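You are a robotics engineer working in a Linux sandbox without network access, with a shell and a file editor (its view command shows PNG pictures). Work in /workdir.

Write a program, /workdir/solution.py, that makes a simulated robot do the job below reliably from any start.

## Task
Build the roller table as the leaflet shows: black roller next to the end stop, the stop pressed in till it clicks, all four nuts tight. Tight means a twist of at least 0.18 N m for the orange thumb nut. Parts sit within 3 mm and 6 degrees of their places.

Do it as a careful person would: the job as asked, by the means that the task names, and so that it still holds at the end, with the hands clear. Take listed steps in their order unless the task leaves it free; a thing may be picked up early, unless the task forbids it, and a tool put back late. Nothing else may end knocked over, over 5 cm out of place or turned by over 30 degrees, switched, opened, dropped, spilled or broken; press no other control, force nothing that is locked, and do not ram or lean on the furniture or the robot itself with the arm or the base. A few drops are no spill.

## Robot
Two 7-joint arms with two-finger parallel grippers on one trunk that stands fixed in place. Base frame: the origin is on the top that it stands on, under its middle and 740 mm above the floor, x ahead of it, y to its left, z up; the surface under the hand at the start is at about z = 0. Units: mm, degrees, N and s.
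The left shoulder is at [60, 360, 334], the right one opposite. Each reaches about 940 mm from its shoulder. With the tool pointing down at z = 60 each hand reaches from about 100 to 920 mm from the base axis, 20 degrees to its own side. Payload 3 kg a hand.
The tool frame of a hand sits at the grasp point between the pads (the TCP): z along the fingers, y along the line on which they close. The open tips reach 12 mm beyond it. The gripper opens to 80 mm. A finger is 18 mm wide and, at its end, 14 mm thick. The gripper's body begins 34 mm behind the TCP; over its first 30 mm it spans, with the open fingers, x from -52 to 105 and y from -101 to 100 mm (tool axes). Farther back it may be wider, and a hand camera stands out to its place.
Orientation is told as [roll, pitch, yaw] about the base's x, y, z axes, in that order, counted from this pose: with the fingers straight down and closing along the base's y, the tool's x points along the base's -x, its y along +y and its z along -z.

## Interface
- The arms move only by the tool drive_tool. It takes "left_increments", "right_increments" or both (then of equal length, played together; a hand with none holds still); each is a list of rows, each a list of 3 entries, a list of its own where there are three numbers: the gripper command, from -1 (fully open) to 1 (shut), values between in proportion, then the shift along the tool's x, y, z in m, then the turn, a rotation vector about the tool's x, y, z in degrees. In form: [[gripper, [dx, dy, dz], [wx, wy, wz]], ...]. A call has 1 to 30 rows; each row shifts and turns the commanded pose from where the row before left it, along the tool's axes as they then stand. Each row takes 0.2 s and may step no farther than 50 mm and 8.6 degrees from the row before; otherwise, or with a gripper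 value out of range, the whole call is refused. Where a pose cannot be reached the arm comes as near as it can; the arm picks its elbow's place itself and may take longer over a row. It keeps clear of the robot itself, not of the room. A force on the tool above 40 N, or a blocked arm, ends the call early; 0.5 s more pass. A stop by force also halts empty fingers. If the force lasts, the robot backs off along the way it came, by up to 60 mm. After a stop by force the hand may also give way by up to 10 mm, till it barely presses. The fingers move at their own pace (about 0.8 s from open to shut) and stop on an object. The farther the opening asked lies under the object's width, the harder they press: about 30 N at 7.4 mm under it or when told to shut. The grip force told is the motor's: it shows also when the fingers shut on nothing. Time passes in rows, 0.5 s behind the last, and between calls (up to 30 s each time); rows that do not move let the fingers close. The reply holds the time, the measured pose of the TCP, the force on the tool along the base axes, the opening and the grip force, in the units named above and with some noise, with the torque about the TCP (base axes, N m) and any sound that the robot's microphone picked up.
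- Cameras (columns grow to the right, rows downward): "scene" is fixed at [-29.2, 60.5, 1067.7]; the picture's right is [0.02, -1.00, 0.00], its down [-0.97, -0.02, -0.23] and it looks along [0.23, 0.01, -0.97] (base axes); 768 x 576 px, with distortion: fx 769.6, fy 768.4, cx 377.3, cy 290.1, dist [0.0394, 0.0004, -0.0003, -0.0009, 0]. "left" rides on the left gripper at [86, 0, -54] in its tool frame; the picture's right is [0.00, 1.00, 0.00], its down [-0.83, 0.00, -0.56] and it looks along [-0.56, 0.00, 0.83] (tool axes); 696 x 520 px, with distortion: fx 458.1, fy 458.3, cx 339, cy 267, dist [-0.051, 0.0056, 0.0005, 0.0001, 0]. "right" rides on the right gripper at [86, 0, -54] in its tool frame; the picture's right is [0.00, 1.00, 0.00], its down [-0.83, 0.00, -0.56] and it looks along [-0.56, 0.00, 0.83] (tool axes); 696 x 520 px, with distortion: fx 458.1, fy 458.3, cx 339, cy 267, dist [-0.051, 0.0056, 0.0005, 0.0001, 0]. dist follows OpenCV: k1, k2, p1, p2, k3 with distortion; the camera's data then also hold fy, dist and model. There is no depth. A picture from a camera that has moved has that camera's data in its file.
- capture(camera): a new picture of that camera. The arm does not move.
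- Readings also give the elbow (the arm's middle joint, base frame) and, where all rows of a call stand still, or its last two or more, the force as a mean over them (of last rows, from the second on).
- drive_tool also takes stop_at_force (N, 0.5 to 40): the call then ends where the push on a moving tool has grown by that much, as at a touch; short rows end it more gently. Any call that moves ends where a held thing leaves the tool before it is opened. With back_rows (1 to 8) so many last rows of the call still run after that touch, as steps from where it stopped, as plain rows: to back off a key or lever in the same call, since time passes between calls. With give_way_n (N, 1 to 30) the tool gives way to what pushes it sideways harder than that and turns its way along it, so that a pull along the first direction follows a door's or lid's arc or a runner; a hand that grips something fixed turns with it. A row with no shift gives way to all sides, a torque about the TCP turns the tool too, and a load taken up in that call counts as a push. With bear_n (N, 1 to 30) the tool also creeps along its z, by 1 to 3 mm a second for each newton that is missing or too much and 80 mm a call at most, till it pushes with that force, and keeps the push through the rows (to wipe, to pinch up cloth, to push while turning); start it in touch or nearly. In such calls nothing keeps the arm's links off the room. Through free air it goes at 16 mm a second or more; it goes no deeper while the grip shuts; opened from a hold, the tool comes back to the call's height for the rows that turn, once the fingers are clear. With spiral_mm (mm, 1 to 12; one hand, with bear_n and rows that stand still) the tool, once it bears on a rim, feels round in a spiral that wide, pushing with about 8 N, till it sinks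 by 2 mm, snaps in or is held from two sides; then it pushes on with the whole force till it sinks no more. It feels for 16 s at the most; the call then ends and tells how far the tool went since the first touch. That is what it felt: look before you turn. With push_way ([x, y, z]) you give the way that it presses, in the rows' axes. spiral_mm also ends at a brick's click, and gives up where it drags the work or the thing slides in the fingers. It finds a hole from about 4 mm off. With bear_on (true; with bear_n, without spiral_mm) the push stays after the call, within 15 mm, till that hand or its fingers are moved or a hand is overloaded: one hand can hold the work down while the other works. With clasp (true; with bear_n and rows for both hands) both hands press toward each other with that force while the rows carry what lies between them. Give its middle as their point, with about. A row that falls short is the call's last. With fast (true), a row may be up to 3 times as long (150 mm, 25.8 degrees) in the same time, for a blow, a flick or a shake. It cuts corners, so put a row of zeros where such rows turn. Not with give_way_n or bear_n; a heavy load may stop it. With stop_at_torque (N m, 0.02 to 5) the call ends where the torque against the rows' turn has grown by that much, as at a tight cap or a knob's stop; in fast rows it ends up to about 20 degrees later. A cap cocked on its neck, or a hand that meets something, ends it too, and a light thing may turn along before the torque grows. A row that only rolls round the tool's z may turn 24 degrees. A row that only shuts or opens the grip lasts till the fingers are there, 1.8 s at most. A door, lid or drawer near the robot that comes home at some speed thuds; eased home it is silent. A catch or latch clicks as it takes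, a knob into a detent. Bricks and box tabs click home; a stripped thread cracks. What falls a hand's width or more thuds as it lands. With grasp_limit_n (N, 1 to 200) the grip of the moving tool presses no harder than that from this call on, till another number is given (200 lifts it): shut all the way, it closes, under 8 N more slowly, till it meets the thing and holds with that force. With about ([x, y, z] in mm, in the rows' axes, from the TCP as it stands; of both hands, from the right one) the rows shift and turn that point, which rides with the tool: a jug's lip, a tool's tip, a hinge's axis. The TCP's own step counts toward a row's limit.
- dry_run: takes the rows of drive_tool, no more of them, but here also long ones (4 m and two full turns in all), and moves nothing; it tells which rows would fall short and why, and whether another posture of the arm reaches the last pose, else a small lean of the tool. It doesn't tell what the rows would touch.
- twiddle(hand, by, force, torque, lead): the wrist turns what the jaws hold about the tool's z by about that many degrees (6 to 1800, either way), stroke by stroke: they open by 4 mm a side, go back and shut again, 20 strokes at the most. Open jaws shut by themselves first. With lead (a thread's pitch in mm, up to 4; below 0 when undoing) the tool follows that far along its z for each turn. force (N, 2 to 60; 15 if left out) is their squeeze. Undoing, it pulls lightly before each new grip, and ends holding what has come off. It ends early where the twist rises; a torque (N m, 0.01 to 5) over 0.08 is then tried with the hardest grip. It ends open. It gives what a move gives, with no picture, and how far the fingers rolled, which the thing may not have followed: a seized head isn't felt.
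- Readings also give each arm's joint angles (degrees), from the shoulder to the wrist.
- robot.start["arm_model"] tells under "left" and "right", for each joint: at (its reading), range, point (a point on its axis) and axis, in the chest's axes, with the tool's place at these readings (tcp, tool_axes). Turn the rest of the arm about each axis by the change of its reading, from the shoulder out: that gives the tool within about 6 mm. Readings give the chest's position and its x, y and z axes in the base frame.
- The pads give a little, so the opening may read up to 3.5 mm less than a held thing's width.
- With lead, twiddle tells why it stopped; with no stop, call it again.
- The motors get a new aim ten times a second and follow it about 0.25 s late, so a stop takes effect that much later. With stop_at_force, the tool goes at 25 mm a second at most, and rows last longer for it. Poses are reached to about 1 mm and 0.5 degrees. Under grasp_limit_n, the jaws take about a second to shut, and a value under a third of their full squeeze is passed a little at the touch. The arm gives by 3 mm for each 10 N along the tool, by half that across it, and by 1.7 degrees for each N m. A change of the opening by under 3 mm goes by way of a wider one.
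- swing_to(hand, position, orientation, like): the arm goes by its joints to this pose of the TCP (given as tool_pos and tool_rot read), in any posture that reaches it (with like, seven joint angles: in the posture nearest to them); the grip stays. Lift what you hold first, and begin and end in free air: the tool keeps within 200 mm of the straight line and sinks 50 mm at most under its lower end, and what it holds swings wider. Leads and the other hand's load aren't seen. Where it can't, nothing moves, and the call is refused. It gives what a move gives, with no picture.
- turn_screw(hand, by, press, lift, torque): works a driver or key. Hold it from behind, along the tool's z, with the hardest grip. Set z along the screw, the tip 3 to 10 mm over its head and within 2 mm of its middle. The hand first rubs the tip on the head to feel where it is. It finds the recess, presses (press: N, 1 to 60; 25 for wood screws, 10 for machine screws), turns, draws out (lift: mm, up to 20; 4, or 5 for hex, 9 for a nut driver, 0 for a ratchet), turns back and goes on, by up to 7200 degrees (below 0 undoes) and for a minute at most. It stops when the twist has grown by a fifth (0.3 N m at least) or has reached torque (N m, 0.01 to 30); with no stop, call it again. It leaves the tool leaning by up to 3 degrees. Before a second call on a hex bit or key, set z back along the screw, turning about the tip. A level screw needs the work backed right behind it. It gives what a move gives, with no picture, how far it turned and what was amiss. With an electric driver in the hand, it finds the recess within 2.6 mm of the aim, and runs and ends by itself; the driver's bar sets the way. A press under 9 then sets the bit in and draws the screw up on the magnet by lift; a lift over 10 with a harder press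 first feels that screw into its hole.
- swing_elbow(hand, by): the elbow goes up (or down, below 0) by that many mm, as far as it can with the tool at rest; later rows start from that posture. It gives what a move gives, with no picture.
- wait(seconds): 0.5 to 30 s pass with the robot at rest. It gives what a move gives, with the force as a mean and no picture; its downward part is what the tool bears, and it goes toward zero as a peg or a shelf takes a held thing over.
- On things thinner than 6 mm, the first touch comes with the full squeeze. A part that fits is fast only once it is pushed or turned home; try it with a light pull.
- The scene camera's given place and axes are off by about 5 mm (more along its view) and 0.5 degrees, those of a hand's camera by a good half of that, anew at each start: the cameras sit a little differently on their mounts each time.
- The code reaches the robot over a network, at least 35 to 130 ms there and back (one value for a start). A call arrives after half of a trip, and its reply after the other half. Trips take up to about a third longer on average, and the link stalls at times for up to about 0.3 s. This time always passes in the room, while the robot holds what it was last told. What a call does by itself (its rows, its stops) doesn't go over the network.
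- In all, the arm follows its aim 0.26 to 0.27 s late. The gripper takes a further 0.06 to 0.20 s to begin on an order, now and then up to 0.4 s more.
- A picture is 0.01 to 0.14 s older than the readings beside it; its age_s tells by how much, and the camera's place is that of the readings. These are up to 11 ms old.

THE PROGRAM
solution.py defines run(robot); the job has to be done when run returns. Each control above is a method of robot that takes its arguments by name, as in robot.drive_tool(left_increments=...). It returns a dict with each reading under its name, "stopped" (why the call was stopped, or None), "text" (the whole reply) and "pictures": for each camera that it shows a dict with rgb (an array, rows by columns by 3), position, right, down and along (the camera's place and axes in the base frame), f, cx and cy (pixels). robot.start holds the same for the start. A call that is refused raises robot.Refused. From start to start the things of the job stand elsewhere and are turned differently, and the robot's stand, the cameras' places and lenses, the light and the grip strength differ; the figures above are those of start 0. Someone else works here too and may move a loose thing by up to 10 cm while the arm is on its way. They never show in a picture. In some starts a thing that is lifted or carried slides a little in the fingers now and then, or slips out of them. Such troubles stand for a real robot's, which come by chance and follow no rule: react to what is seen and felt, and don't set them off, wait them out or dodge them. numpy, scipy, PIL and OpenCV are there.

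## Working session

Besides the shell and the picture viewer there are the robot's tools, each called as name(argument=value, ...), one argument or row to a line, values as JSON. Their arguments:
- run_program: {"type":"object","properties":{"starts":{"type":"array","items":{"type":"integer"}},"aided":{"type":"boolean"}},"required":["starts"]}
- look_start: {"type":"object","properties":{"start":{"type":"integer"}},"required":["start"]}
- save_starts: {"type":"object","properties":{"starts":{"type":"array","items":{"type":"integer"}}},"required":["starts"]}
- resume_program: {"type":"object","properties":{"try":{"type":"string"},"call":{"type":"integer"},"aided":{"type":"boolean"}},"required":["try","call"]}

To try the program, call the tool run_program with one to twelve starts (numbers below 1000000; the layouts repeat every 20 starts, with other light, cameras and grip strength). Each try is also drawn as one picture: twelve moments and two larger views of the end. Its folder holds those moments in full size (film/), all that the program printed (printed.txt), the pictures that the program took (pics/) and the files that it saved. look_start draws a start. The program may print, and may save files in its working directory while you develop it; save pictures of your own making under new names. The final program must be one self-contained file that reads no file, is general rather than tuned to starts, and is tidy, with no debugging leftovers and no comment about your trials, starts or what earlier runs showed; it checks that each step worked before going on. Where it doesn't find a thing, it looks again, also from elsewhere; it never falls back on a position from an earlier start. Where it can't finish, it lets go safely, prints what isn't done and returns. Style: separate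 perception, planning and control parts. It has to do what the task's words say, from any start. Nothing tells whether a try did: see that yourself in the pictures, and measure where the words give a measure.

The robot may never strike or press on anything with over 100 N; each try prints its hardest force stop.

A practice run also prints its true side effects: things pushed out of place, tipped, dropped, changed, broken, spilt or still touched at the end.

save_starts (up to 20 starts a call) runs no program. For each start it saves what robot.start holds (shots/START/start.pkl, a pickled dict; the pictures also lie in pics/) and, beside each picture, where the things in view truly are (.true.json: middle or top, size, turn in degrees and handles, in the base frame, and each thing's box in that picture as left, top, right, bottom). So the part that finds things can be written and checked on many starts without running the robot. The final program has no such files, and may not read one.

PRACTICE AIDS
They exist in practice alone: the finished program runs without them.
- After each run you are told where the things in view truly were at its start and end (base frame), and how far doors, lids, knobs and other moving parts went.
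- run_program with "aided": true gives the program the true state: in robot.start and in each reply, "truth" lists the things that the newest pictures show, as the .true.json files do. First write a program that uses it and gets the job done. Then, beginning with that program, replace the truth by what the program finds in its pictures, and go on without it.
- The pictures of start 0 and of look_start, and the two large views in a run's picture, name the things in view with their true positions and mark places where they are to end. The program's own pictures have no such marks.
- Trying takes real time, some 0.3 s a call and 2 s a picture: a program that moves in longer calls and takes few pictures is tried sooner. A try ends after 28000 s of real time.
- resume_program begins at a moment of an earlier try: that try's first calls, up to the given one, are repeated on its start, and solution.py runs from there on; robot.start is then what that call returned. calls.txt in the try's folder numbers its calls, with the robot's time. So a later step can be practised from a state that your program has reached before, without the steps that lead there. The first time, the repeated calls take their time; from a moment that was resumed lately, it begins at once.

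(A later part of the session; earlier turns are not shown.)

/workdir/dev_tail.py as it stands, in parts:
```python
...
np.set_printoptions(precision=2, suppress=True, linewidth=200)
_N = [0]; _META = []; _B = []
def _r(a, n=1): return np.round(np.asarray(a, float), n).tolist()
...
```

run_program(
  starts=[0,4,7],
)

```text
start 0: the program ran to its end; ended at 410 s after 180 calls; force stops 0; side effects: none; picture: runs/012_start0/film.png
truly, at the start (base frame, mm): roller table frame middle [297.0, 126.0, 36.0], turned -90.0 degrees; silver roller middle [271.0, 537.0, 21.0], turned -90.0 degrees; silver roller middle [270.0, 473.0, 21.0], turned -90.0 degrees; silver roller middle [270.0, 409.0, 21.0], turned -90.0 degrees; silver roller middle [270.0, 345.0, 21.0], turned -90.0 degrees; silver roller middle [232.0, -79.0, 21.0], turned -90.0 degrees; black brake roller middle [232.0, -139.0, 21.0], turned -90.0 degrees; purple guide rail middle [336.0, 441.0, 14.0], turned -90.0 degrees; purple guide rail middle [330.0, -180.0, 14.0], turned -90.0 degrees; orange thumb nut middle [206.0, -234.0, 16.0], turned -90.0 degrees; orange thumb nut middle [206.0, -289.0, 16.0], turned -90.0 degrees; orange thumb nut middle [262.0, -234.0, 16.0], turned -90.0 degrees; orange thumb nut middle [262.0, -289.0, 16.0], turned -90.0 degrees; pink end stop middle [234.0, -185.0, 33.0], turned -90.0 degrees; leaflet middle [513.0, 252.0, 133.0], turned -93.0 degrees; right parts board of the roller table middle [264.0, -179.0, 8.0], turned -90.0 degrees
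truly, at the end (base frame, mm): roller table frame middle [297.0, 126.0, 36.0], turned -90.0 degrees; silver roller middle [271.0, 537.0, 21.0], turned -90.0 degrees; silver roller middle [270.0, 473.0, 21.0], turned -90.0 degrees; silver roller middle [270.0, 409.0, 21.0], turned -90.0 degrees; silver roller middle [270.0, 345.0, 21.0], turned -90.0 degrees; silver roller middle [232.0, -79.0, 21.0], turned -90.0 degrees; black brake roller middle [232.0, -139.0, 21.0], turned -90.0 degrees; purple guide rail middle [336.0, 441.0, 14.0], turned -90.0 degrees; purple guide rail middle [330.0, -180.0, 14.0], turned -90.0 degrees; orange thumb nut middle [206.0, -234.0, 16.0], turned -90.0 degrees; orange thumb nut middle [206.0, -289.0, 16.0], turned -90.0 degrees; orange thumb nut middle [262.0, -234.0, 16.0], turned -90.0 degrees; orange thumb nut middle [262.0, -289.0, 16.0], turned -90.0 degrees; pink end stop middle [296.0, -2.0, 55.0], turned -91.0 degrees; green cloth middle [458.0, -706.0, 15.0]; leaflet middle [513.0, 252.0, 133.0], turned -93.0 degrees
p 80.0 q [-19.0, 128.0, -17.0]  
#165 373.0 drive l15  [350.9, 130.3, 341.0] [0.0, 34.1, -0.1] F [-0.2, 0.4, 0.5] T -0.02 gap 80.0 q [18.0, 130.0, 22.0]  
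#166 look
   fit track_frame frame [0.3, 0.48, -0.0, 0.0, 0.0, -0.13] 0.81 560
#167 378.5 drive l15  [378.5, 540.5, 339.0] [-0.1, 34.0, 0.2] F [-0.2, 0.2, 0.1] T 0.0 gap 80.0 q [-9.0, 129.0, -18.0]  
#168 383.8 drive r23  [352.1, 128.5, 338.4] [0.0, 33.9, -0.2] F [0.5, 0.3, 0.3] T -0.04 gap 80.0 q [18.0, 96.0, 48.0]  
#169 look
   fit track_frame frame [-0.4, -0.08, -0.0, 0.0, 0.0, 0.14] 0.79 560
#170 390.8 drive r23  [379.5, -539.5, 341.5] [0.0, 34.4, 0.0] F [-0.2, -0.1, 0.1] T 0.03 gap 80.0 q [-20.0, 128.0, -16.0]  
#171 394.2 drive l14  [469.6, 199.0, 341.3] [0.1, 34.5, 0.1] F [-0.5, 0.5, 0.1] T 0.01 gap 80.0 q [11.0, 113.0, 16.0]  
#172 look
   fit track_frame frame [0.56, -0.21, -0.0, 0.0, -0.0, -0.12] 0.87 640
#173 398.5 drive l9  [279.9, 200.6, 339.4] [0.1, 34.4, 0.2] F [0.2, -0.5, 0.2] T -0.03 gap 80.0 q [16.0, 145.0, 16.0]  
#174 look
   fit track_frame frame [-0.09, 0.51, -0.0, -0.0, 0.0, 0.04] 0.9 531
#175 402.4 drive l7  [351.2, 291.3, 340.2] [-0.2, 34.0, -0.4] F [-0.4, -0.6, 0.1] T 0.0 gap 80.0 q [8.0, 138.0, 6.0]  
#176 look
   fit track_frame frame [0.36, -0.1, -0.0, 0.0, 0.0, 0.03] 0.86 501
#177 406.3 drive l8  [349.4, 449.3, 339.4] [0.1, 34.0, 0.2] F [0.1, 0.3, 0.3] T 0.02 gap 80.0 q [-4.0, 138.0, -10.0]  
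#178 look
   fit track_frame frame [-0.33, 0.58, 0.0, -0.0, -0.0, -0.04] 0.94 219
#179 410.2 drive l7  [450.3, 540.1, 339.2] [-0.1, 34.5, 0.1] F [-0.2, 1.3, 0.3] T 0.01 gap 80.0 q [-8.0, 116.0, -18.0]  
#180 look
   fit track_frame frame [0.0, 0.39, -0.0, 0.0, -0.0, 0.06] 0.95 77
   scene [('frame', 297.0, 139.0, 0.0, -90), ('leafle', 416.0, 257.0, -0.0, -93), ('rail', 331.0, -179.0, 14.0, 90), ('nut', 206.0, -234.0, 18.0, 0), ('nut', 206.0, -289.0, 18.0, 0), ('nut', 263.0, -290.0, 18.0, 0), ('nut', 262.0, -235.0, 18.0, 0), ('black ', 233.0, -139.0, 21.0, 0), ('silver', 232.0, -79.0, 20.0, 0), ('rail', 336.0, 441.0, 14.0, 90), ('silver', 270.0, 472.0, 20.0, 0), ('silver', 270.0, 408.0, 20.0, 0), ('silver', 270.0, 344.0, 20.0, 0), ('silver', 270.0, 536.0, 21.0, 0)] [[2.28, 0.41, 2.15, 0.18, 0.03, -0.08], [2.15, 1.12, 4.13, -0.29, 0.19, -0.21]]
== build_in end stop
end stop: no end stop can be reached
Not finished: gave up on the end stop. Still to be fitted: end stop, black roller, silver roller, silver roller, silver roller, silver roller, silver roller, rail, rail, nut, nut, nut, nut

start 4: the program ran to its end; ended at 1066 s after 605 calls; force stops 0; side effects: outfeed guide1 is still touched; picture: runs/012_start4/film.png
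truly, at the start (base frame, mm): roller table frame middle [265.0, 123.0, 36.0], turned -93.0 degrees; silver roller middle [288.0, 544.0, 21.0], turned -100.0 degrees; silver roller middle [278.0, 481.0, 21.0], turned -100.0 degrees; silver roller middle [267.0, 418.0, 21.0], turned -100.0 degrees; silver roller middle [256.0, 355.0, 21.0], turned -100.0 degrees; silver roller middle [246.0, -76.0, 21.0], turned -92.0 degrees; black brake roller middle [244.0, -136.0, 21.0], turned -92.0 degrees; purple guide rail middle [337.0, 438.0, 14.0], turned -100.0 degrees; purple guide rail middle [341.0, -180.0, 14.0], turned -92.0 degrees; orange thumb nut middle [216.0, -230.0, 16.0], turned -92.0 degrees; orange thumb nut middle [214.0, -285.0, 16.0], turned -92.0 degrees; orange thumb nut middle [272.0, -232.0, 16.0], turned -92.0 degrees; orange thumb nut middle [270.0, -287.0, 16.0], turned -92.0 degrees; pink end stop middle [245.0, -182.0, 33.0], turned -92.0 degrees; leaflet middle [505.0, 78.0, 133.0], turned -92.0 degrees; left parts board of the roller table middle [272.0, 450.0, 8.0], turned -100.0 degrees
truly, at the end (base frame, mm): roller table frame middle [265.0, 120.0, 36.0], turned -93.0 degrees; silver roller middle [263.0, 75.0, 41.0], turned -93.0 degrees; silver roller middle [265.0, 115.0, 41.0], turned -93.0 degrees; silver roller middle [267.0, 154.0, 41.0], turned -93.0 degrees; silver roller middle [269.0, 194.0, 41.0], turned 87.0 degrees; silver roller middle [270.0, 234.0, 41.0], turned 87.0 degrees; black brake roller middle [261.0, 34.0, 41.0], turned -93.0 degrees; purple guide rail middle [310.0, 133.0, 56.0], turned -93.0 degrees; purple guide rail middle [309.0, 132.0, 86.0], turned -93.0 degrees; orange thumb nut middle [215.0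, -229.0, 16.0], turned -92.0 degrees; orange thumb nut middle [213.0, -284.0, 16.0], turned -92.0 degrees; orange thumb nut middle [271.0, -231.0, 16.0], turned -92.0 degrees; pink end stop middle [258.0, -8.0, 55.0], turned -93.0 degrees; leaflet middle [505.0, 78.0, 133.0], turned -92.0 degrees; right parts board of the roller table middle [275.0, -176.0, 8.0], turned -92.0 degrees; left parts board of the roller table middle [272.0, 448.0, 8.0], turned -100.0 degrees
0, 0.0, -0.07] 0.94 69
#590 1047.6 drive r2  [308.5, 128.0, 88.8] [-0.2, 0.5, 87.0] F [0.6, -0.3, -0.3] T -0.01 gap 17.3 q [22.0, 127.0, -11.0]  
#591 1048.6 drive r2  [309.9, 127.0, 89.0] [0.0, 0.1, 87.0] F [0.7, -0.6, -0.4] T -0.03 gap 17.3 q [22.0, 127.0, -11.0]  
#592 1049.6 drive r2  [308.6, 128.3, 89.6] [0.0, 0.1, 87.5] F [-0.1, 0.0, -0.9] T 0.01 gap 17.3 q [22.0, 127.0, -12.0]  
#593 1050.5 drive r2  [309.2, 127.7, 88.5] [-0.2, 0.5, 87.0] F [0.4, -0.1, -0.8] T 0.0 gap 17.3 q [22.0, 127.0, -11.0]  
#594 1051.5 drive r2  [309.1, 128.0, 88.3] [0.1, 0.4, 87.1] F [-0.1, 0.4, -1.2] T -0.03 gap 17.3 q [22.0, 127.0, -11.0]  
#595 1053.8 drive r15 {'stop_at_force': 5} [309.2, 128.7, 76.8] [0.1, 0.2, 87.1] F [0.1, -0.7, 0.4] T 0.0 gap 17.3 q [21.0, 126.0, -11.0] stopped in row 8 (right hand): the force on the tool changed by as much as was asked; the commanded pose now l 
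   height 11.91
   height 11.91
#596 1055.4 drive r5  [309.9, 128.4, 94.5] [0.1, 0.4, 87.1] F [-0.4, -0.1, -0.5] T -0.02 gap 17.3 q [23.0, 127.0, -12.0]  
#597 1056.8 drive r4  [309.1, 127.9, 95.2] [0.1, 0.4, 87.1] F [0.3, 0.1, -0.8] T 0.0 gap 17.3 q [23.0, 127.0, -12.0]  
#598 look
   fit find_in_hand rail [0.01, 0.02, 0.3, 0.0, -0.21, -0.0] 0.9 48
   fit find_in_hand rail [-0.02, 0.0, 0.0, 0.0, 0.0, -0.01] 0.9 48
   fit track_frame frame [-0.09, -0.14, 0.0, -0.0, 0.0, -0.01] 0.96 71
#599 1057.9 drive r2  [309.1, 127.7, 89.1] [0.1, 0.4, 87.1] F [0.3, 0.3, -0.6] T -0.02 gap 17.3 q [22.0, 127.0, -11.0]  
#600 1058.9 drive r2  [308.4, 128.6, 88.9] [-0.3, 0.1, 87.6] F [0.0, -0.1, -0.7] T -0.02 gap 17.3 q [22.0, 127.0, -11.0]  
#601 1059.8 drive r2  [309.6, 127.7, 88.2] [0.1, 0.4, 87.1] F [1.1, -0.1, -0.8] T 0.0 gap 17.3 q [22.0, 127.0, -11.0]  
#602 1060.8 drive r2  [308.7, 127.4, 89.3] [0.1, 0.4, 87.1] F [-0.1, 0.1, -0.8] T -0.03 gap 17.3 q [22.0, 127.0, -11.0]  
#603 1061.9 drive r2  [309.4, 128.6, 88.6] [0.0, -0.1, 87.1] F [0.3, -0.9, 0.2] T 0.04 gap 17.3 q [22.0, 127.0, -11.0]  
#604 1064.1 drive r15 {'stop_at_force': 5} [309.4, 128.6, 76.8] [0.0, 0.2, 87.1] F [-0.4, 0.0, 1.2] T -0.02 gap 17.3 q [21.0, 126.0, -10.0] stopped in row 9 (right hand): the force on the tool changed by as much as was asked; the commanded pose now l 
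   height 11.91
   height 11.91
#605 1065.7 drive r5  [309.3, 128.1, 94.9] [0.0, 0.0, 87.1] F [-0.2, 0.7, -0.1] T 0.03 gap 17.3 q [23.0, 127.0, -12.0]  
rail: the rail does not go in
Not finished: gave up on the rail. Still to be fitted: rail, rail, nut, nut, nut, nut

start 7: the program ran to its end; ended at 430 s after 211 calls; force stops 0; side effects: none; picture: runs/012_start7/film.png
truly, at the start (base frame, mm): roller table frame middle [265.0, 136.0, 36.0], turned -98.0 degrees; silver roller middle [247.0, 477.0, 21.0], turned -89.0 degrees; silver roller middle [248.0, 413.0, 21.0], turned -89.0 degrees; silver roller middle [249.0, 349.0, 21.0], turned -89.0 degrees; silver roller middle [230.0, -76.0, 21.0], turned -90.0 degrees; black brake roller middle [230.0, -136.0, 21.0], turned -90.0 degrees; purple guide rail middle [313.0, 446.0, 14.0], turned -89.0 degrees; purple guide rail middle [329.0, -176.0, 14.0], turned -90.0 degrees; orange thumb nut middle [205.0, -231.0, 16.0], turned -90.0 degrees; orange thumb nut middle [205.0, -286.0, 16.0], turned -90.0 degrees; orange thumb nut middle [261.0, -231.0, 16.0], turned -90.0 degrees; orange thumb nut middle [261.0, -286.0, 16.0], turned -90.0 degrees; pink end stop middle [233.0, -182.0, 33.0], turned -90.0 degrees; leaflet middle [533.0, 97.0, 133.0], turned -93.0 degrees; second window handle middle [779.0, -393.0, 607.0], turned to 0.0 degrees (shut 0.0, open 90.0); right parts board of the roller table middle [263.0, -176.0, 8.0], turned -90.0 degrees
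truly, at the end (base frame, mm): roller table frame middle [263.0, 136.0, 36.0], turned -98.0 degrees; silver roller middle [246.0, 541.0, 21.0], turned -89.0 degrees; silver roller middle [247.0, 477.0, 21.0], turned -89.0 degrees; silver roller middle [248.0, 413.0, 21.0], turned -89.0 degrees; silver roller middle [249.0, 349.0, 21.0], turned -89.0 degrees; silver roller middle [230.0, -76.0, 21.0], turned -90.0 degrees; black brake roller middle [230.0, -136.0, 21.0], turned -90.0 degrees; purple guide rail middle [313.0, 446.0, 14.0], turned -89.0 degrees; purple guide rail middle [329.0, -176.0, 14.0], turned -90.0 degrees; orange thumb nut middle [205.0, -231.0, 16.0], turned -90.0 degrees; orange thumb nut middle [205.0, -286.0, 16.0], turned -90.0 degrees; orange thumb nut middle [261.0, -231.0, 16.0], turned -90.0 degrees; orange thumb nut middle [261.0, -286.0, 16.0], turned -90.0 degrees; pink end stop middle [245.0, 9.0, 55.0], turned -98.0 degrees; left parts board of the roller table middle [247.0, 445.0, 8.0], turned -89.0 degrees; right parts board of the roller table middle [263.0, -176.0, 8.0], turned -90.0 degrees
truly, parts that move: second window handle turns from 0 (shut) to 90 (open) degrees: 0 at the start, 0 to 0 on the way, 0 at the end
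.0, 130.0, 23.0]  ['head pan, tilt: [18.0, 60.0]']
#198 look
   fit track_frame frame [-0.2, 0.2, -0.0, 0.0, 0.0, -0.01] 0.76 572
#199 403.8 drive l15  [380.4, 540.0, 339.4] [0.2, 34.3, -0.1] F [0.5, 0.5, -0.1] T 0.01 gap 80.2 q [-10.0, 129.0, -18.0]  ['head pan, tilt: [18.0, 60.0]']
#200 409.1 drive r23  [350.0, 129.9, 337.7] [-0.2, 34.0, -0.2] F [0.3, 0.1, 0.1] T -0.01 gap 79.7 q [16.0, 96.0, 48.0]  ['head pan, tilt: [18.0, 60.0]']
#201 look
   fit track_frame frame [0.05, -0.18, -0.0, 0.0, 0.0, -0.0] 0.84 572
#202 413.0 drive r8  [350.3, -20.8, 340.1] [0.0, 34.5, 0.2] F [0.7, 0.4, -0.4] T 0.0 gap 79.7 q [11.0, 119.0, 34.0]  ['head pan, tilt: [18.0, 60.0]']
#203 look
   fit track_frame frame [-0.2, -0.13, 0.0, 0.0, -0.0, 0.02] 0.8 563
#204 417.1 drive r8  [471.0, -100.0, 340.1] [-0.2, 33.8, -0.2] F [0.4, 0.7, -0.1] T -0.01 gap 79.7 q [5.0, 106.0, 25.0]  ['head pan, tilt: [18.0, 60.0]']
#205 look
   fit track_frame frame [0.6, -0.1, 0.0, 0.0, 0.0, 0.04] 0.86 383
#206 421.6 drive r9  [278.1, -100.5, 340.6] [0.2, 34.2, 0.3] F [0.5, 0.9, 0.1] T 0.0 gap 79.7 q [11.0, 138.0, 30.0]  ['head pan, tilt: [18.0, 60.0]']
#207 look
   fit track_frame frame [-1.04, 0.38, 0.0, 0.0, 0.0, -0.11] 0.88 378
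#208 425.5 drive r6  [350.5, -170.2, 339.1] [0.2, 34.2, 0.0] F [-0.1, 0.9, 0.1] T -0.01 gap 79.7 q [4.0, 133.0, 21.0]  ['head pan, tilt: [18.0, 60.0]']
#209 look
   fit track_frame frame [0.17, -0.44, 0.0, 0.0, 0.0, 0.09] 0.89 295
#210 430.3 drive r11  [399.3, -419.3, 341.4] [-0.2, 34.2, -0.3] F [-0.1, -0.2, -0.4] T -0.04 gap 79.7 q [-12.0, 130.0, -4.0]  ['head pan, tilt: [18.0, 60.0]']
#211 look
   fit track_frame frame [-0.0, 0.0, -0.0, -0.0, -0.0, -0.0] 0.0 0
   scene [('frame', 265.0, 150.0, 0.0, -98), ('leafle', 437.0, 103.0, 0.0, -93), ('rail', 313.0, 446.0, 14.0, 91), ('silver', 246.0, 542.0, 21.0, 1), ('silver', 247.0, 478.0, 21.0, 1), ('silver', 249.0, 350.0, 21.0, 1), ('silver', 248.0, 414.0, 21.0, 1), ('rail', 329.0, -176.0, 14.0, 90), ('silver', 230.0, -77.0, 21.0, -4), ('nut', 205.0, -285.0, 18.0, 0), ('nut', 205.0, -230.0, 18.0, 0), ('nut', 261.0, -285.0, 18.0, 0), ('nut', 261.0, -230.0, 18.0, 0), ('black ', 230.0, -135.0, 21.0, 0)] [[-0.65, -0.74, -2.06, -0.08, 0.14, -0.18], [-3.32, 0.13, 3.24, -0.21, 0.16, 0.03]]
== build_in end stop
end stop: no end stop can be reached
Not finished: gave up on the end stop. Still to be fitted: end stop, black roller, silver roller, silver roller, silver roller, silver roller, silver roller, rail, rail, nut, nut, nut, nut
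```

```bash
cd /workdir && sed -i 's/^_N = \[0\]; _META = \[\]; _B = \[\]/_N = [0]; _META = []; _B = []; _print = print\ndef print(*a):\n    with open("log.txt", "a") as f: _print(*a, file=f)\n    import sys\n    if sys._getframe(1).f_code.co_name in ("build", "run", "finish", "report"): _print(*a)/' dev_tail.py && sed -n 1,75p runs/012_start0/printed.txt | cut -c1-260
```

```text
#1 1.2 drive l3  [622.8, 306.3, 340.5] [0.0, 0.0, 0.0] F [0.5, 0.5, -0.4] T 0.03 gap 80.0 q [1.0, 114.0, 6.0]  
#2 2.4 drive r3  [494.7, -262.1, 340.4] [0.0, 0.0, 0.0] F [-0.1, 0.4, 0.3] T 0.0 gap 80.2 q [6.0, 137.0, 11.0]  
#3 5.4 drive r12  [379.6, -539.7, 339.6] [0.2, 34.1, 0.1] F [-0.4, -0.5, -0.1] T 0.01 gap 80.2 q [-12.0, 129.0, -18.0]  
#4 8.4 drive l12  [350.0, 449.7, 339.7] [0.1, 34.3, 0.0] F [-0.5, -0.3, -0.8] T -0.01 gap 80.0 q [-7.0, 138.0, -9.0]  
#5 look
#6 11.8 drive l13  [350.7, 131.9, 340.3] [-0.3, 34.2, -0.2] F [-0.1, -0.1, -0.4] T 0.02 gap 80.0 q [15.0, 130.0, 23.0]  
#7 look
#8 19.9 drive l9  [339.0, 226.8, 158.7] [0.4, 33.8, 0.4] F [-0.4, -0.5, 0.5] T 0.01 gap 80.0 q [11.0, 150.0, 12.0]  
#9 look
#10 22.7 drive l9  [303.7, 159.5, 144.7] [-0.4, 15.1, -45.1] F [-0.1, -0.2, 0.1] T 0.0 gap 80.0 q [21.0, 161.0, -8.0]  
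#11 look
#12 27.6 drive l21  [304.3, 104.2, 145.3] [0.0, 14.7, 44.7] F [0.6, 0.1, 0.0] T -0.02 gap 80.0 q [26.0, 162.0, 58.0]  
#13 look
#14 30.9 drive l13  [338.5, 27.0, 157.7] [-0.3, 34.0, 0.0] F [0.0, -0.2, 0.3] T 0.0 gap 80.0 q [24.0, 132.0, 30.0]  
#15 look
#16 35.9 drive l19  [378.0, 540.6, 342.5] [-0.1, 34.2, 0.2] F [-0.8, 0.8, -0.1] T -0.03 gap 80.0 q [-8.0, 129.0, -19.0]  
#17 39.3 drive r14  [350.2, -171.1, 339.3] [0.0, 34.2, 0.1] F [0.6, 0.6, 0.8] T 0.0 gap 80.2 q [13.0, 133.0, 19.0]  
#18 look
#19 42.5 drive r12  [351.3, 130.9, 340.2] [-0.3, 34.3, -0.5] F [0.1, -0.7, 0.9] T 0.0 gap 80.2 q [27.0, 96.0, 51.0]  
#20 look
#21 47.9 drive r9  [334.0, 226.7, 156.9] [0.1, 34.0, 0.3] F [0.3, -0.5, -0.1] T -0.01 gap 80.2 q [25.0, 87.0, 53.0]  
#22 look
#23 50.8 drive r11  [301.8, 158.8, 145.3] [0.2, 15.4, -45.0] F [0.8, 0.0, 0.4] T 0.0 gap 80.2 q [17.0, 126.0, 93.0]  
#24 look
#25 56.1 drive r23  [299.8, 103.6, 145.7] [-0.4, 14.9, 44.8] F [0.6, -0.4, -0.5] T 0.03 gap 80.2 q [24.0, 122.0, 20.0]  
#26 look
#27 58.6 drive r9  [332.8, 26.2, 157.7] [0.1, 34.0, 0.2] F [0.6, 0.0, -0.1] T 0.01 gap 80.2 q [20.0, 125.0, 34.0]  
#28 look
   scene [('frame', 297.0, 140.0, 0.0, -90), ('leafle', 416.0, 257.0, -0.0, -93), ('rail', 330.0, -179.0, 14.0, 90), ('end st', 235.0, -185.0, 33.0, 1), ('nut', 206.0, -289.0, 18.0, 0), ('nut', 206.0, -234.0, 18.0, 0), ('nut', 262.0, -289.0, 18.0, 0), ('nut', 
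== build_in end stop
#29 dry every row is in reach
   plan (0, 'right', np.float64(2.5), [235.0, -185.0, 33.0], [0.9, 0.0, 19.9], [0.0, 30.0, 0.0], [142.0, 0.0, 55.0], 0) 10
#30 70.6 drive r10  [261.4, -184.0, 98.2] [0.0, 30.2, 0.6] F [0.4, -0.3, -0.9] T 0.0 gap 35.5 q [15.0, 162.0, 14.0]  
#31 look
   fit refit end stop [-0.6, -0.51, 0.0, 0.0, -0.0, -0.95] 0.95 42
#32 73.7 drive r12 {'stop_at_force': 6} [234.1, -185.8, 51.2] [0.0, 30.3, 0.1] F [-0.4, 0.7, 0.6] T 0.0 gap 35.5 q [17.0, 165.0, 12.0]  
#33 74.9 drive r1  [234.1, -185.8, 51.2] [-0.1, 30.3, 0.1] F [0.4, -0.6, 0.2] T -0.01 gap 11.6 q [17.0, 165.0, 12.0]  
#34 76.1 drive r3  [233.9, -185.9, 62.5] [0.0, 30.3, 0.1] F [0.7, 0.9, -1.1] T 0.0 gap 11.6 q [17.0, 165.0, 12.0]  
== insert
#35 78.6 drive r9  [298.4, -2.7, 97.1] [-0.3, 30.1, -0.5] F [-0.2, -0.4, 0.0] T 0.0 gap 11.5 q [21.0, 137.0, 32.0]  
#36 look
   fit find_in_hand end stop [0.7, -0.01, -0.16, 0.0, 1.06, -0.0] 0.94 52
   fit find_in_hand end stop [0.44, -0.02, 0.0, 0.0, 0.0, -0.0] 0.85 52
   fit track_frame frame [0.05, -0.33, 0.0, 0.0, -0.0, 0.02] 0.94 140
#37 79.7 drive r2  [294.8, -2.9, 90.2] [0.3, 30.1, -0.2] F [0.0, -0.6, 0.4] T 0.02 gap 11.5 q [22.0, 137.0, 32.0]  
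#38 80.7 drive r2  [294.8, -2.0, 89.7] [-0.3, 30.6, 0.0] F [-0.3, -1.1, -0.9] T -0.03 gap 11.6 q [21.0, 136.0, 32.0]  
#39 81.7 drive r2  [294.6, -2.2, 90.1] [0.3, 30.1, -0.2] F [0.5, 0.2, 0.2] T -0.01 gap 11.6 q [22.0, 137.0, 32.0]  
#40 82.7 drive r2  [294.6, -1.7, 90.8] [-0.3, 30.1, 0.0] F [0.6, -0.1, -1.0] T 0.02 gap 11.5 q [21.0, 137.0, 32.0]  
#41 83.7 drive r2  [295.2, -2.5, 89.6] [0.3, 30.6, -0.3] F [-0.3, -0.5, -0.1] T 0.01 gap 11.6 q [22.0, 137.0, 32.0]  
#42 87.0 drive r15 {'stop_at_force': 20} [295.5, -2.5, 73.0] [0.0, 30.4, -0.4] F [0.1, -0.3, 1.0] T -0.01 gap 11.6 q [21.0, 136.0, 32.0] stopped in row 13 (right hand): the force on the tool changed by as much as was asked; the commanded pose now  ['heard: sna
   height -0.2
#43 88.0 drive r1  [294.6, -2.3, 73.1] [0.0, 30.4, -0.4] F [0.7, 0.2, 0.0] T -0.01 gap 25.6 q [21.0, 137.0, 32.0]  
#44 89.6 drive r5  [314.4, -2.8, 107.6] [0.0, 30.4, -0.4] F [0.2, 0.6, -0.6] T -0.02 gap 25.6 q [21.0, 134.0, 32.0]  
#45 look
   fit accept end stop [-2.01, 0.01, 1.37, 0.0, 3.73, -0.0] 0.98 42
end stop: the end stop does not sit in its place
== recover end stop
#46 90.5 drive r1  [314.4, -2.8, 107.6] [0.0, 30.4, -0.4] F [0.6, 0.5, -0.9] T -0.01 gap 25.6 q [21.0, 134.0, 32.0]  
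#47 91.9 drive r4  [335.3, -3.0, 141.4] [0.0, 30.4, -0.4] F [-0.2, 0.8, -0.6] T -0.01 gap 25.6 q [20.0, 131.0, 32.0]  
#48 95.0 drive r9  [349.6, -20.5, 340.6] [-0.2, 34.2, 0.1] F [0.4, -0.7, 0.0] T 0.01 gap 80.0 q [18.0, 119.0, 34.0]  
#49 look
   fit track_frame frame [0.08, -0.67, 0.0, -0.0, 0.0, -0.05] 0.79 564
#50 98.8 drive r7  [280.5, -99.9, 339.7] [0.1, 34.1, 0.1] F [-0.8, 0.7, -0.3] T 0.01 gap 80.0 q [16.0, 137.0, 28.0]  
#51 look
   fit track_frame frame [-1.19, 0.63, 0.0, -0.0, 0.0, -0.11] 0.9 396
#52 104.8 drive r16  [378.8, -539.9, 339.4] [0.1, 34.2, 0.0] F [-0.8, 0.8, 0.1] T -0.02 gap 80.0 q [-15.0, 129.0, -17.0]  
#53 108.5 drive l15  [348.4, 130.6, 339.9] [0.2, 34.0, 0.0] F [0.5, -0.4, -1.0] T -0.03 gap 80.0 q [19.0, 130.0, 23.0]  
#54 look
   fit track_frame frame [1.18, -0.09, 0.0, -0.0, -0.0, -0.03] 0.85 560
#55 113.9 drive l15  [380.7, 539.9, 338.6] [0.1, 34.3, 0.0] F [-0.5, -0.2, -0.5] T -0.02 gap 80.0 q [-8.0, 129.0, -18.0]  
#56 119.2 drive r23  [351.5, 129.7, 340.8] [0.1, 34.5, -0.3] F [0.4, 0.2, 0.6] T -0.02 gap 80.0 q [21.0, 96.0, 49.0]  
#57 look
   fit track_frame frame [-0.22, 0.12, -0.0, 0.0, 0.0, 0.08] 0.8 560
#58 123.7 drive r11  [469.9, -99.3, 339.7] [0.2, 34.2, 0.4] F [-0.6, -0.7, 0.5] T -0.01 gap 80.0 q [10.0, 106.0, 25.0]  
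#59 look
```

```bash
cd /workdir && wc -l src/*.py dev_tail.py && cat src/p1_base.py src/p2_shapes.py
```

```text
   84 src/p1_base.py
  205 src/p2_shapes.py
  457 src/p3_see.py
  270 src/p4_plan.py
  131 src/p5_control.py
  335 src/p6_job.py
   57 dev_tail.py
 1539 total
"""Builds the roller table: end stop, black roller, five silver rollers, two rails, four nuts.

The file has five parts: geometry, the things' shapes, perception, planning and control,
followed by the job itself.  Lengths are in mm and angles in degrees; a pose is a 4 x 4 matrix.
"""
import itertools
from dataclasses import dataclass

import cv2
import numpy as np
from scipy import ndimage
from scipy.optimize import least_squares
from scipy.spatial.transform import Rotation

# ======================================================================================
# Geometry
# ======================================================================================

X, Y, Z = np.eye(3)
inv = np.linalg.inv
norm = np.linalg.norm


def turn(axis, degrees):
    return cv2.Rodrigues(np.radians(degrees) * np.asarray(axis, float))[0]


def pose(position=(0, 0, 0), rotation=None):
    result = np.eye(4)
    result[:3, 3] = position
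    if rotation is not None:
        result[:3, :3] = rotation
    return result


def at(x, y, z, yaw=0.0):
    return pose((x, y, z), turn(Z, yaw))


def spin(axis, degrees):
    return pose(rotation=turn(axis, degrees))


def apply(place, points):
    return np.asarray(points) @ place[:3, :3].T + place[:3, 3]


def nudged(place, change):
    """The pose shifted along and turned about its own axes by six numbers."""
    return place @ pose(change[:3], turn(change[3:], 1))


def change_between(a, b):
    """The six numbers that nudge pose a to pose b."""
    step = inv(a) @ b
    return np.r_[step[:3, 3], Rotation.from_matrix(step[:3, :3]).as_rotvec(degrees=True)]


def raised(place, height):
    return pose(height * Z) @ place


def yaw_of(place):
    return np.degrees(np.arctan2(place[1, 0], place[0, 0]))


def unit(vectors):
    return vectors / np.maximum(norm(vectors, axis=-1, keepdims=True), 1e-9)


def sights_blocked(eye, points, blocks, grow):
    """Tells for each point whether the way from the eye to it passes through a block."""
    way = points - eye
    way = np.where(np.abs(way) < 1e-9, 1e-9, way)[:, None]
    a, b = (blocks[:, 0] - grow - eye) / way, (blocks[:, 1] + grow - eye) / way
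    enter, leave = np.minimum(a, b).max(2), np.maximum(a, b).min(2)
    return ((enter < leave) & (enter < 1) & (leave > 0)).any(1)


def gaps_to(points, blocks):
    """Each point's distance from the nearest block."""
    outside = np.maximum(blocks[:, 0] - points[:, None], points[:, None] - blocks[:, 1])
    return (norm(np.maximum(outside, 0), axis=2) + np.minimum(outside.max(2), 0)).min(1)


# ======================================================================================
# Shapes.  Each thing has x along its length and z up; the fingers close along its y.
# ======================================================================================

class Shape:
    """A thing's edges, round sides and bulk, in its own axes."""

    def __init__(self, name, paint=None, rest=0.0, width=0.0):
        self.name, self.paint = name, paint
        self.rest = rest                    # height of the origin over what the thing lies on
        self.width = width                  # between the fingers
        self.edges = np.zeros((0, 4, 3))    # point, tangent and the normals of both faces
        self.blocks = np.zeros((0, 2, 3))   # lowest and highest corner
        self.drums = []                     # axis number, from, to, radius, middle
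        self.skin = np.zeros((0, 2, 3))     # point and normal where the paint shows
        self.lean = np.eye(4)               # takes points into the axes of the blocks

    def add_edge(self, points, tangents, one_face, other_face):
        rows = np.stack(np.broadcast_arrays(points, tangents, one_face, other_face), axis=1)
        self.edges = np.concatenate([self.edges, rows])

    def line(self, a, b, one_face, other_face=None, step=4.0):
        a, b = np.array(a, float), np.array(b, float)
        count = max(2, int(norm(b - a) / step))
        points = a + np.outer((np.arange(count) + 1) / (count + 1), b - a)
        self.add_edge(points, unit(b - a), one_face, one_face if other_face is None else other_face)

    def ring(self, middle, cap, radius, count=32, rim=True):
        """A circle on a flat face with normal cap; a rim can also be seen from the side."""
        first = np.roll(cap, 1)
        angles = 2 * np.pi * (np.arange(count) + 0.5) / count
        out = np.outer(np.cos(angles), first) + np.outer(np.sin(angles), np.cross(cap, first))
        self.add_edge(middle + radius * out, np.cross(cap, out), cap, out if rim else cap)

    def block(self, low, high):
        self.blocks = np.concatenate([self.blocks, [np.sort([low, high], axis=0)]])

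    def drum(self, axis, start, end, radius, middle=(0, 0, 0)):
        self.drums.append((axis, start, end, radius, np.array(middle, float)))

    def painted(self, points, normals):
        rows = np.stack(np.broadcast_arrays(np.array(points, float), normals), axis=1)
        self.skin = np.concatenate([self.skin, rows])

    def cuboid(self, half, step):
        half, axes = np.array(half, float), np.eye(3)
        self.block(-half, half)
        for i, s, t in itertools.product(range(3), (-1, 1), (-1, 1)):
            a, b = s * axes[i - 1], t * axes[i - 2]
            middle = (a + b) * half
            self.line(middle - half * axes[i], middle + half * axes[i], a, b, min(step, half[i] / 3))
            self.painted([a * half + 0.4 * b * half + k * half * axes[i] for k in (-0.5, 0, 0.5)], a)

    def outline(self, eye):
        """Points and tangents of all edges and round sides that show from the eye."""
        points, tangents, one_face, other_face = self.edges.transpose(1, 0, 2)
        sight = unit(eye - points)
        shown = np.maximum((sight * one_face).sum(1), (sight * other_face).sum(1)) > 0.1
        points, tangents = [points[shown]], [tangents[shown]]
        for axis, start, end, radius, middle in self.drums:
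            along = np.eye(3)[axis]
            away = (eye - middle) * (1 - along)
            share = radius / max(norm(away), 1e-6)
            if share < 0.6:
                steps = np.linspace(start, end, max(3, int((end - start) / 2.5)) + 2)[1:-1]
                for side in (-1, 1):
                    out = share * unit(away) + side * np.sqrt(1 - share ** 2) * np.cross(along, unit(away))
                    points.append(middle + radius * out + np.outer(steps, along))
                    tangents.append(np.tile(along, (len(steps), 1)))
        points, tangents = np.vstack(points), np.vstack(tangents)
        shown = ~self.hides(eye, points, -0.35)
        return points[shown], tangents[shown]

    def hides(self, eye, points, grow):
        """Tells for each point whether this thing, grown all round, covers it from the eye."""
        hidden = np.zeros(len(points), bool)
        if len(self.blocks):
            hidden |= sights_blocked(apply(self.lean, eye), apply(self.lean, points), self.blocks, grow)
        way = points - eye
        for axis, start, end, radius, middle in self.drums:
            across = 1 - np.eye(3)[axis]
            offset, flat = (eye - middle) * across, way * across
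            square = np.maximum((flat ** 2).sum(1), 1e-9)
            nearest = -(flat @ offset) / square
            half = np.sqrt(np.maximum(nearest ** 2 - (offset @ offset - (radius + grow) ** 2) / square, 0))
            ends = (np.array([[start - grow], [end + grow]]) - eye[axis]) / (way[:, axis] + 1e-9)
            enter, leave = np.maximum(nearest - half, ends.min(0)), np.minimum(nearest + half, ends.max(0))
            hidden |= (enter < leave) & (enter < 1) & (leave > 0)
        return hidden

    def gaps(self, points):
        """Each point's distance from the thing."""
        gaps = gaps_to(apply(self.lean, points), self.blocks) if len(self.blocks) else np.full(len(points), np.inf)
        for axis, start, end, radius, middle in self.drums:
            beside = norm((points - middle) * (1 - np.eye(3)[axis]), axis=1) - radius
            beyond = np.maximum(start - points[:, axis], points[:, axis] - end)
            outside = np.hypot(np.maximum(beside, 0), np.maximum(beyond, 0))
            gaps = np.minimum(gaps, outside + np.minimum(np.maximum(beside, beyond), 0))
        return gaps


SLOTS = (100, 60, 20, -20, -60, -100)       # along the frame, the first next to the end stop
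STUD_X, STUD_Y, STUD_TOP = 80, 44, 71
WALL_TOP, RAIL_TOP, SOCKET_X = 50, 62, 142
BOARD_TOP, CRADLE_TOP = 8, 16


def frame_shape():
    shape = Shape("frame", "green")
    shape.block((-131.5, -62.5, 0), (158.5, 62.5, 14))
    shape.block((SOCKET_X - 10.4, -27.4, 0), (SOCKET_X + 10.4, 27.4, 43))
    shape.line((-131.5, -34, 14), (-131.5, 34, 14), Z, -X)
    slots = np.sort(SLOTS)
    for s in (-1, 1):
        shape.block((-126, s * 44.6, 0), (157, s * 54, WALL_TOP))
        shape.block((-126, s * 35, 0), (157, s * 54, 37.3))
        shape.line((-126, s * 54, WALL_TOP), (157, s * 54, WALL_TOP), Z, s * Y, 6)
        shape.line((-126, s * 54, 14), (157, s * 54, 14), s * Y, step=9)
        shape.line((-126, s * 35, 14), (125, s * 35, 14), -s * Y, step=9)
        shape.line((-131.5, s * 62.5, 3), (158.5, s * 62.5, 3), s * Y, step=12)
        for a, b in zip(np.r_[-126, slots + 6.2], np.r_[slots - 6.2, 157]):
            shape.block((a, s * 35, 0), (b, s * 54, WALL_TOP))
            shape.line((a, s * 35, WALL_TOP), (b, s * 35, WALL_TOP), Z, -s * Y)
        for x in slots:
            shape.line((x - 4, s * 44.6, WALL_TOP), (x + 4, s * 44.6, WALL_TOP), Z, -s * Y)
            for k in (-1, 1):
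                shape.line((x + k * 6.2, s * 35, WALL_TOP), (x + k * 6.2, s * 44.6, WALL_TOP), Z, step=3)
                shape.line((x + k * 4.4, s * 35, 48.2), (x + k * 4.4, s * 44.6, 48.2), unit(Z - k * X), step=3)
                shape.line((x + k * 4.4, s * 35, 37.3), (x + k * 4.4, s * 35, 48.2), -s * Y, step=3)
        for k, x in ((-1, -126), (1, 157)):
            shape.line((x, s * 35, WALL_TOP), (x, s * 54, WALL_TOP), Z, k * X, 2.5)
            shape.line((x, s * 54, 14), (x, s * 54, WALL_TOP), s * Y, k * X)
            shape.line((x, s * 35, 14), (x, s * 35, WALL_TOP), -s * Y, k * X, 6)
            shape.drum(2, WALL_TOP, STUD_TOP - 1, 3, (k * STUD_X, s * STUD_Y, 0))
        shape.line((SOCKET_X + s * 10.4, -27.4, 44), (SOCKET_X + s * 10.4, 27.4, 44), Z, s * X)
        shape.line((SOCKET_X - 8, s * 27.4, 44), (SOCKET_X + 8, s * 27.4, 44), Z, s * Y)
        shape.painted([(SOCKET_X + s * 9, y, 44) for y in (-20, -10, 0, 10, 20)], Z)
    return shape


def roller_shape(paint):
    shape = Shape(paint + " roller", paint, rest=12.5, width=25)
    shape.drum(0, -32, 32, 12.5)
    for s in (-1, 1):
        shape.drum(0, *sorted((s * 32, s * 43)), 4)
        shape.ring(s * 32.6 * X, s * X, 12.0, 40)
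        shape.ring(s * 43.3 * X, s * X, 3.7, 16)
    for out in (turn(X, angle) @ Z for angle in range(0, 360, 30)):
        shape.painted([12.5 * out + x * X for x in (-24, -12, 0, 12, 24)], out)
    return shape


def stop_shape():
    shape = Shape("end stop", "pink", rest=25, width=12)
    shape.cuboid((23, 6, 25), 3)
    return shape


def rail_shape():
    shape = Shape("rail", "purple", rest=6, width=18)
    shape.cuboid((120, 9, 6), 5)
    for x, z in itertools.product((-STUD_X, STUD_X), (-1, 1)):
        shape.ring(x * X + 6 * z * Z, z * Z, 3.9, 20, rim=False)
    return shape


def nut_shape():
    shape = Shape("nut", "orange", rest=10, width=25.5)
    shape.drum(2, -5, 5, 12.8)
    shape.ring(5 * Z, Z, 12.8, 48)
    shape.ring(-5 * Z, -Z, 12.8, 48)
    shape.ring(5 * Z, Z, 3.4, 20, rim=False)
    for out in (turn(Z, angle) @ X for angle in range(0, 360, 30)):
        shape.painted([9 * out + 5 * Z], Z)
        shape.painted([12.6 * out], out)
    return shape


def leaflet_shape():
    """An A3 sheet that leans back on its stand; the origin is under the middle of its foot."""
    shape = Shape("leaflet")
    sheet = pose(4 * Z, turn(X, 60))
    shape.lean = inv(sheet)
    shape.block((-210, 0, -160), (210, 297, 0))
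    for x, low, high in ((-210, 0, 297), (210, 0, 297), (106, 47, 85), (196, 47, 85),
                         *((100.7 * column, 8, 270) for column in range(-2, 3))):
        shape.line(*apply(sheet, [(x, low, 0), (x, high, 0)]), sheet[:3, 2], step=6)
    for y, left, right in ((0, -210, 210), (139, -201, 201), (47, 106, 196), (85, 106, 196)):
        shape.line(*apply(sheet, [(left, y, 0), (right, y, 0)]), sheet[:3, 2], step=6)
    return shape


def post_shape(radius):
    """The foot of an arm, or the stand between the arms."""
    shape = Shape("post")
    shape.drum(2, 0, 420, radius)
    shape.drum(2, 0, 40, 80)
    return shape


FRAME, STOP, RAIL, NUT = frame_shape(), stop_shape(), rail_shape(), nut_shape()
BLACK, SILVER = roller_shape("black"), roller_shape("silver")
LEAFLET, FOOT, STAND = leaflet_shape(), post_shape(75), post_shape(28)
```

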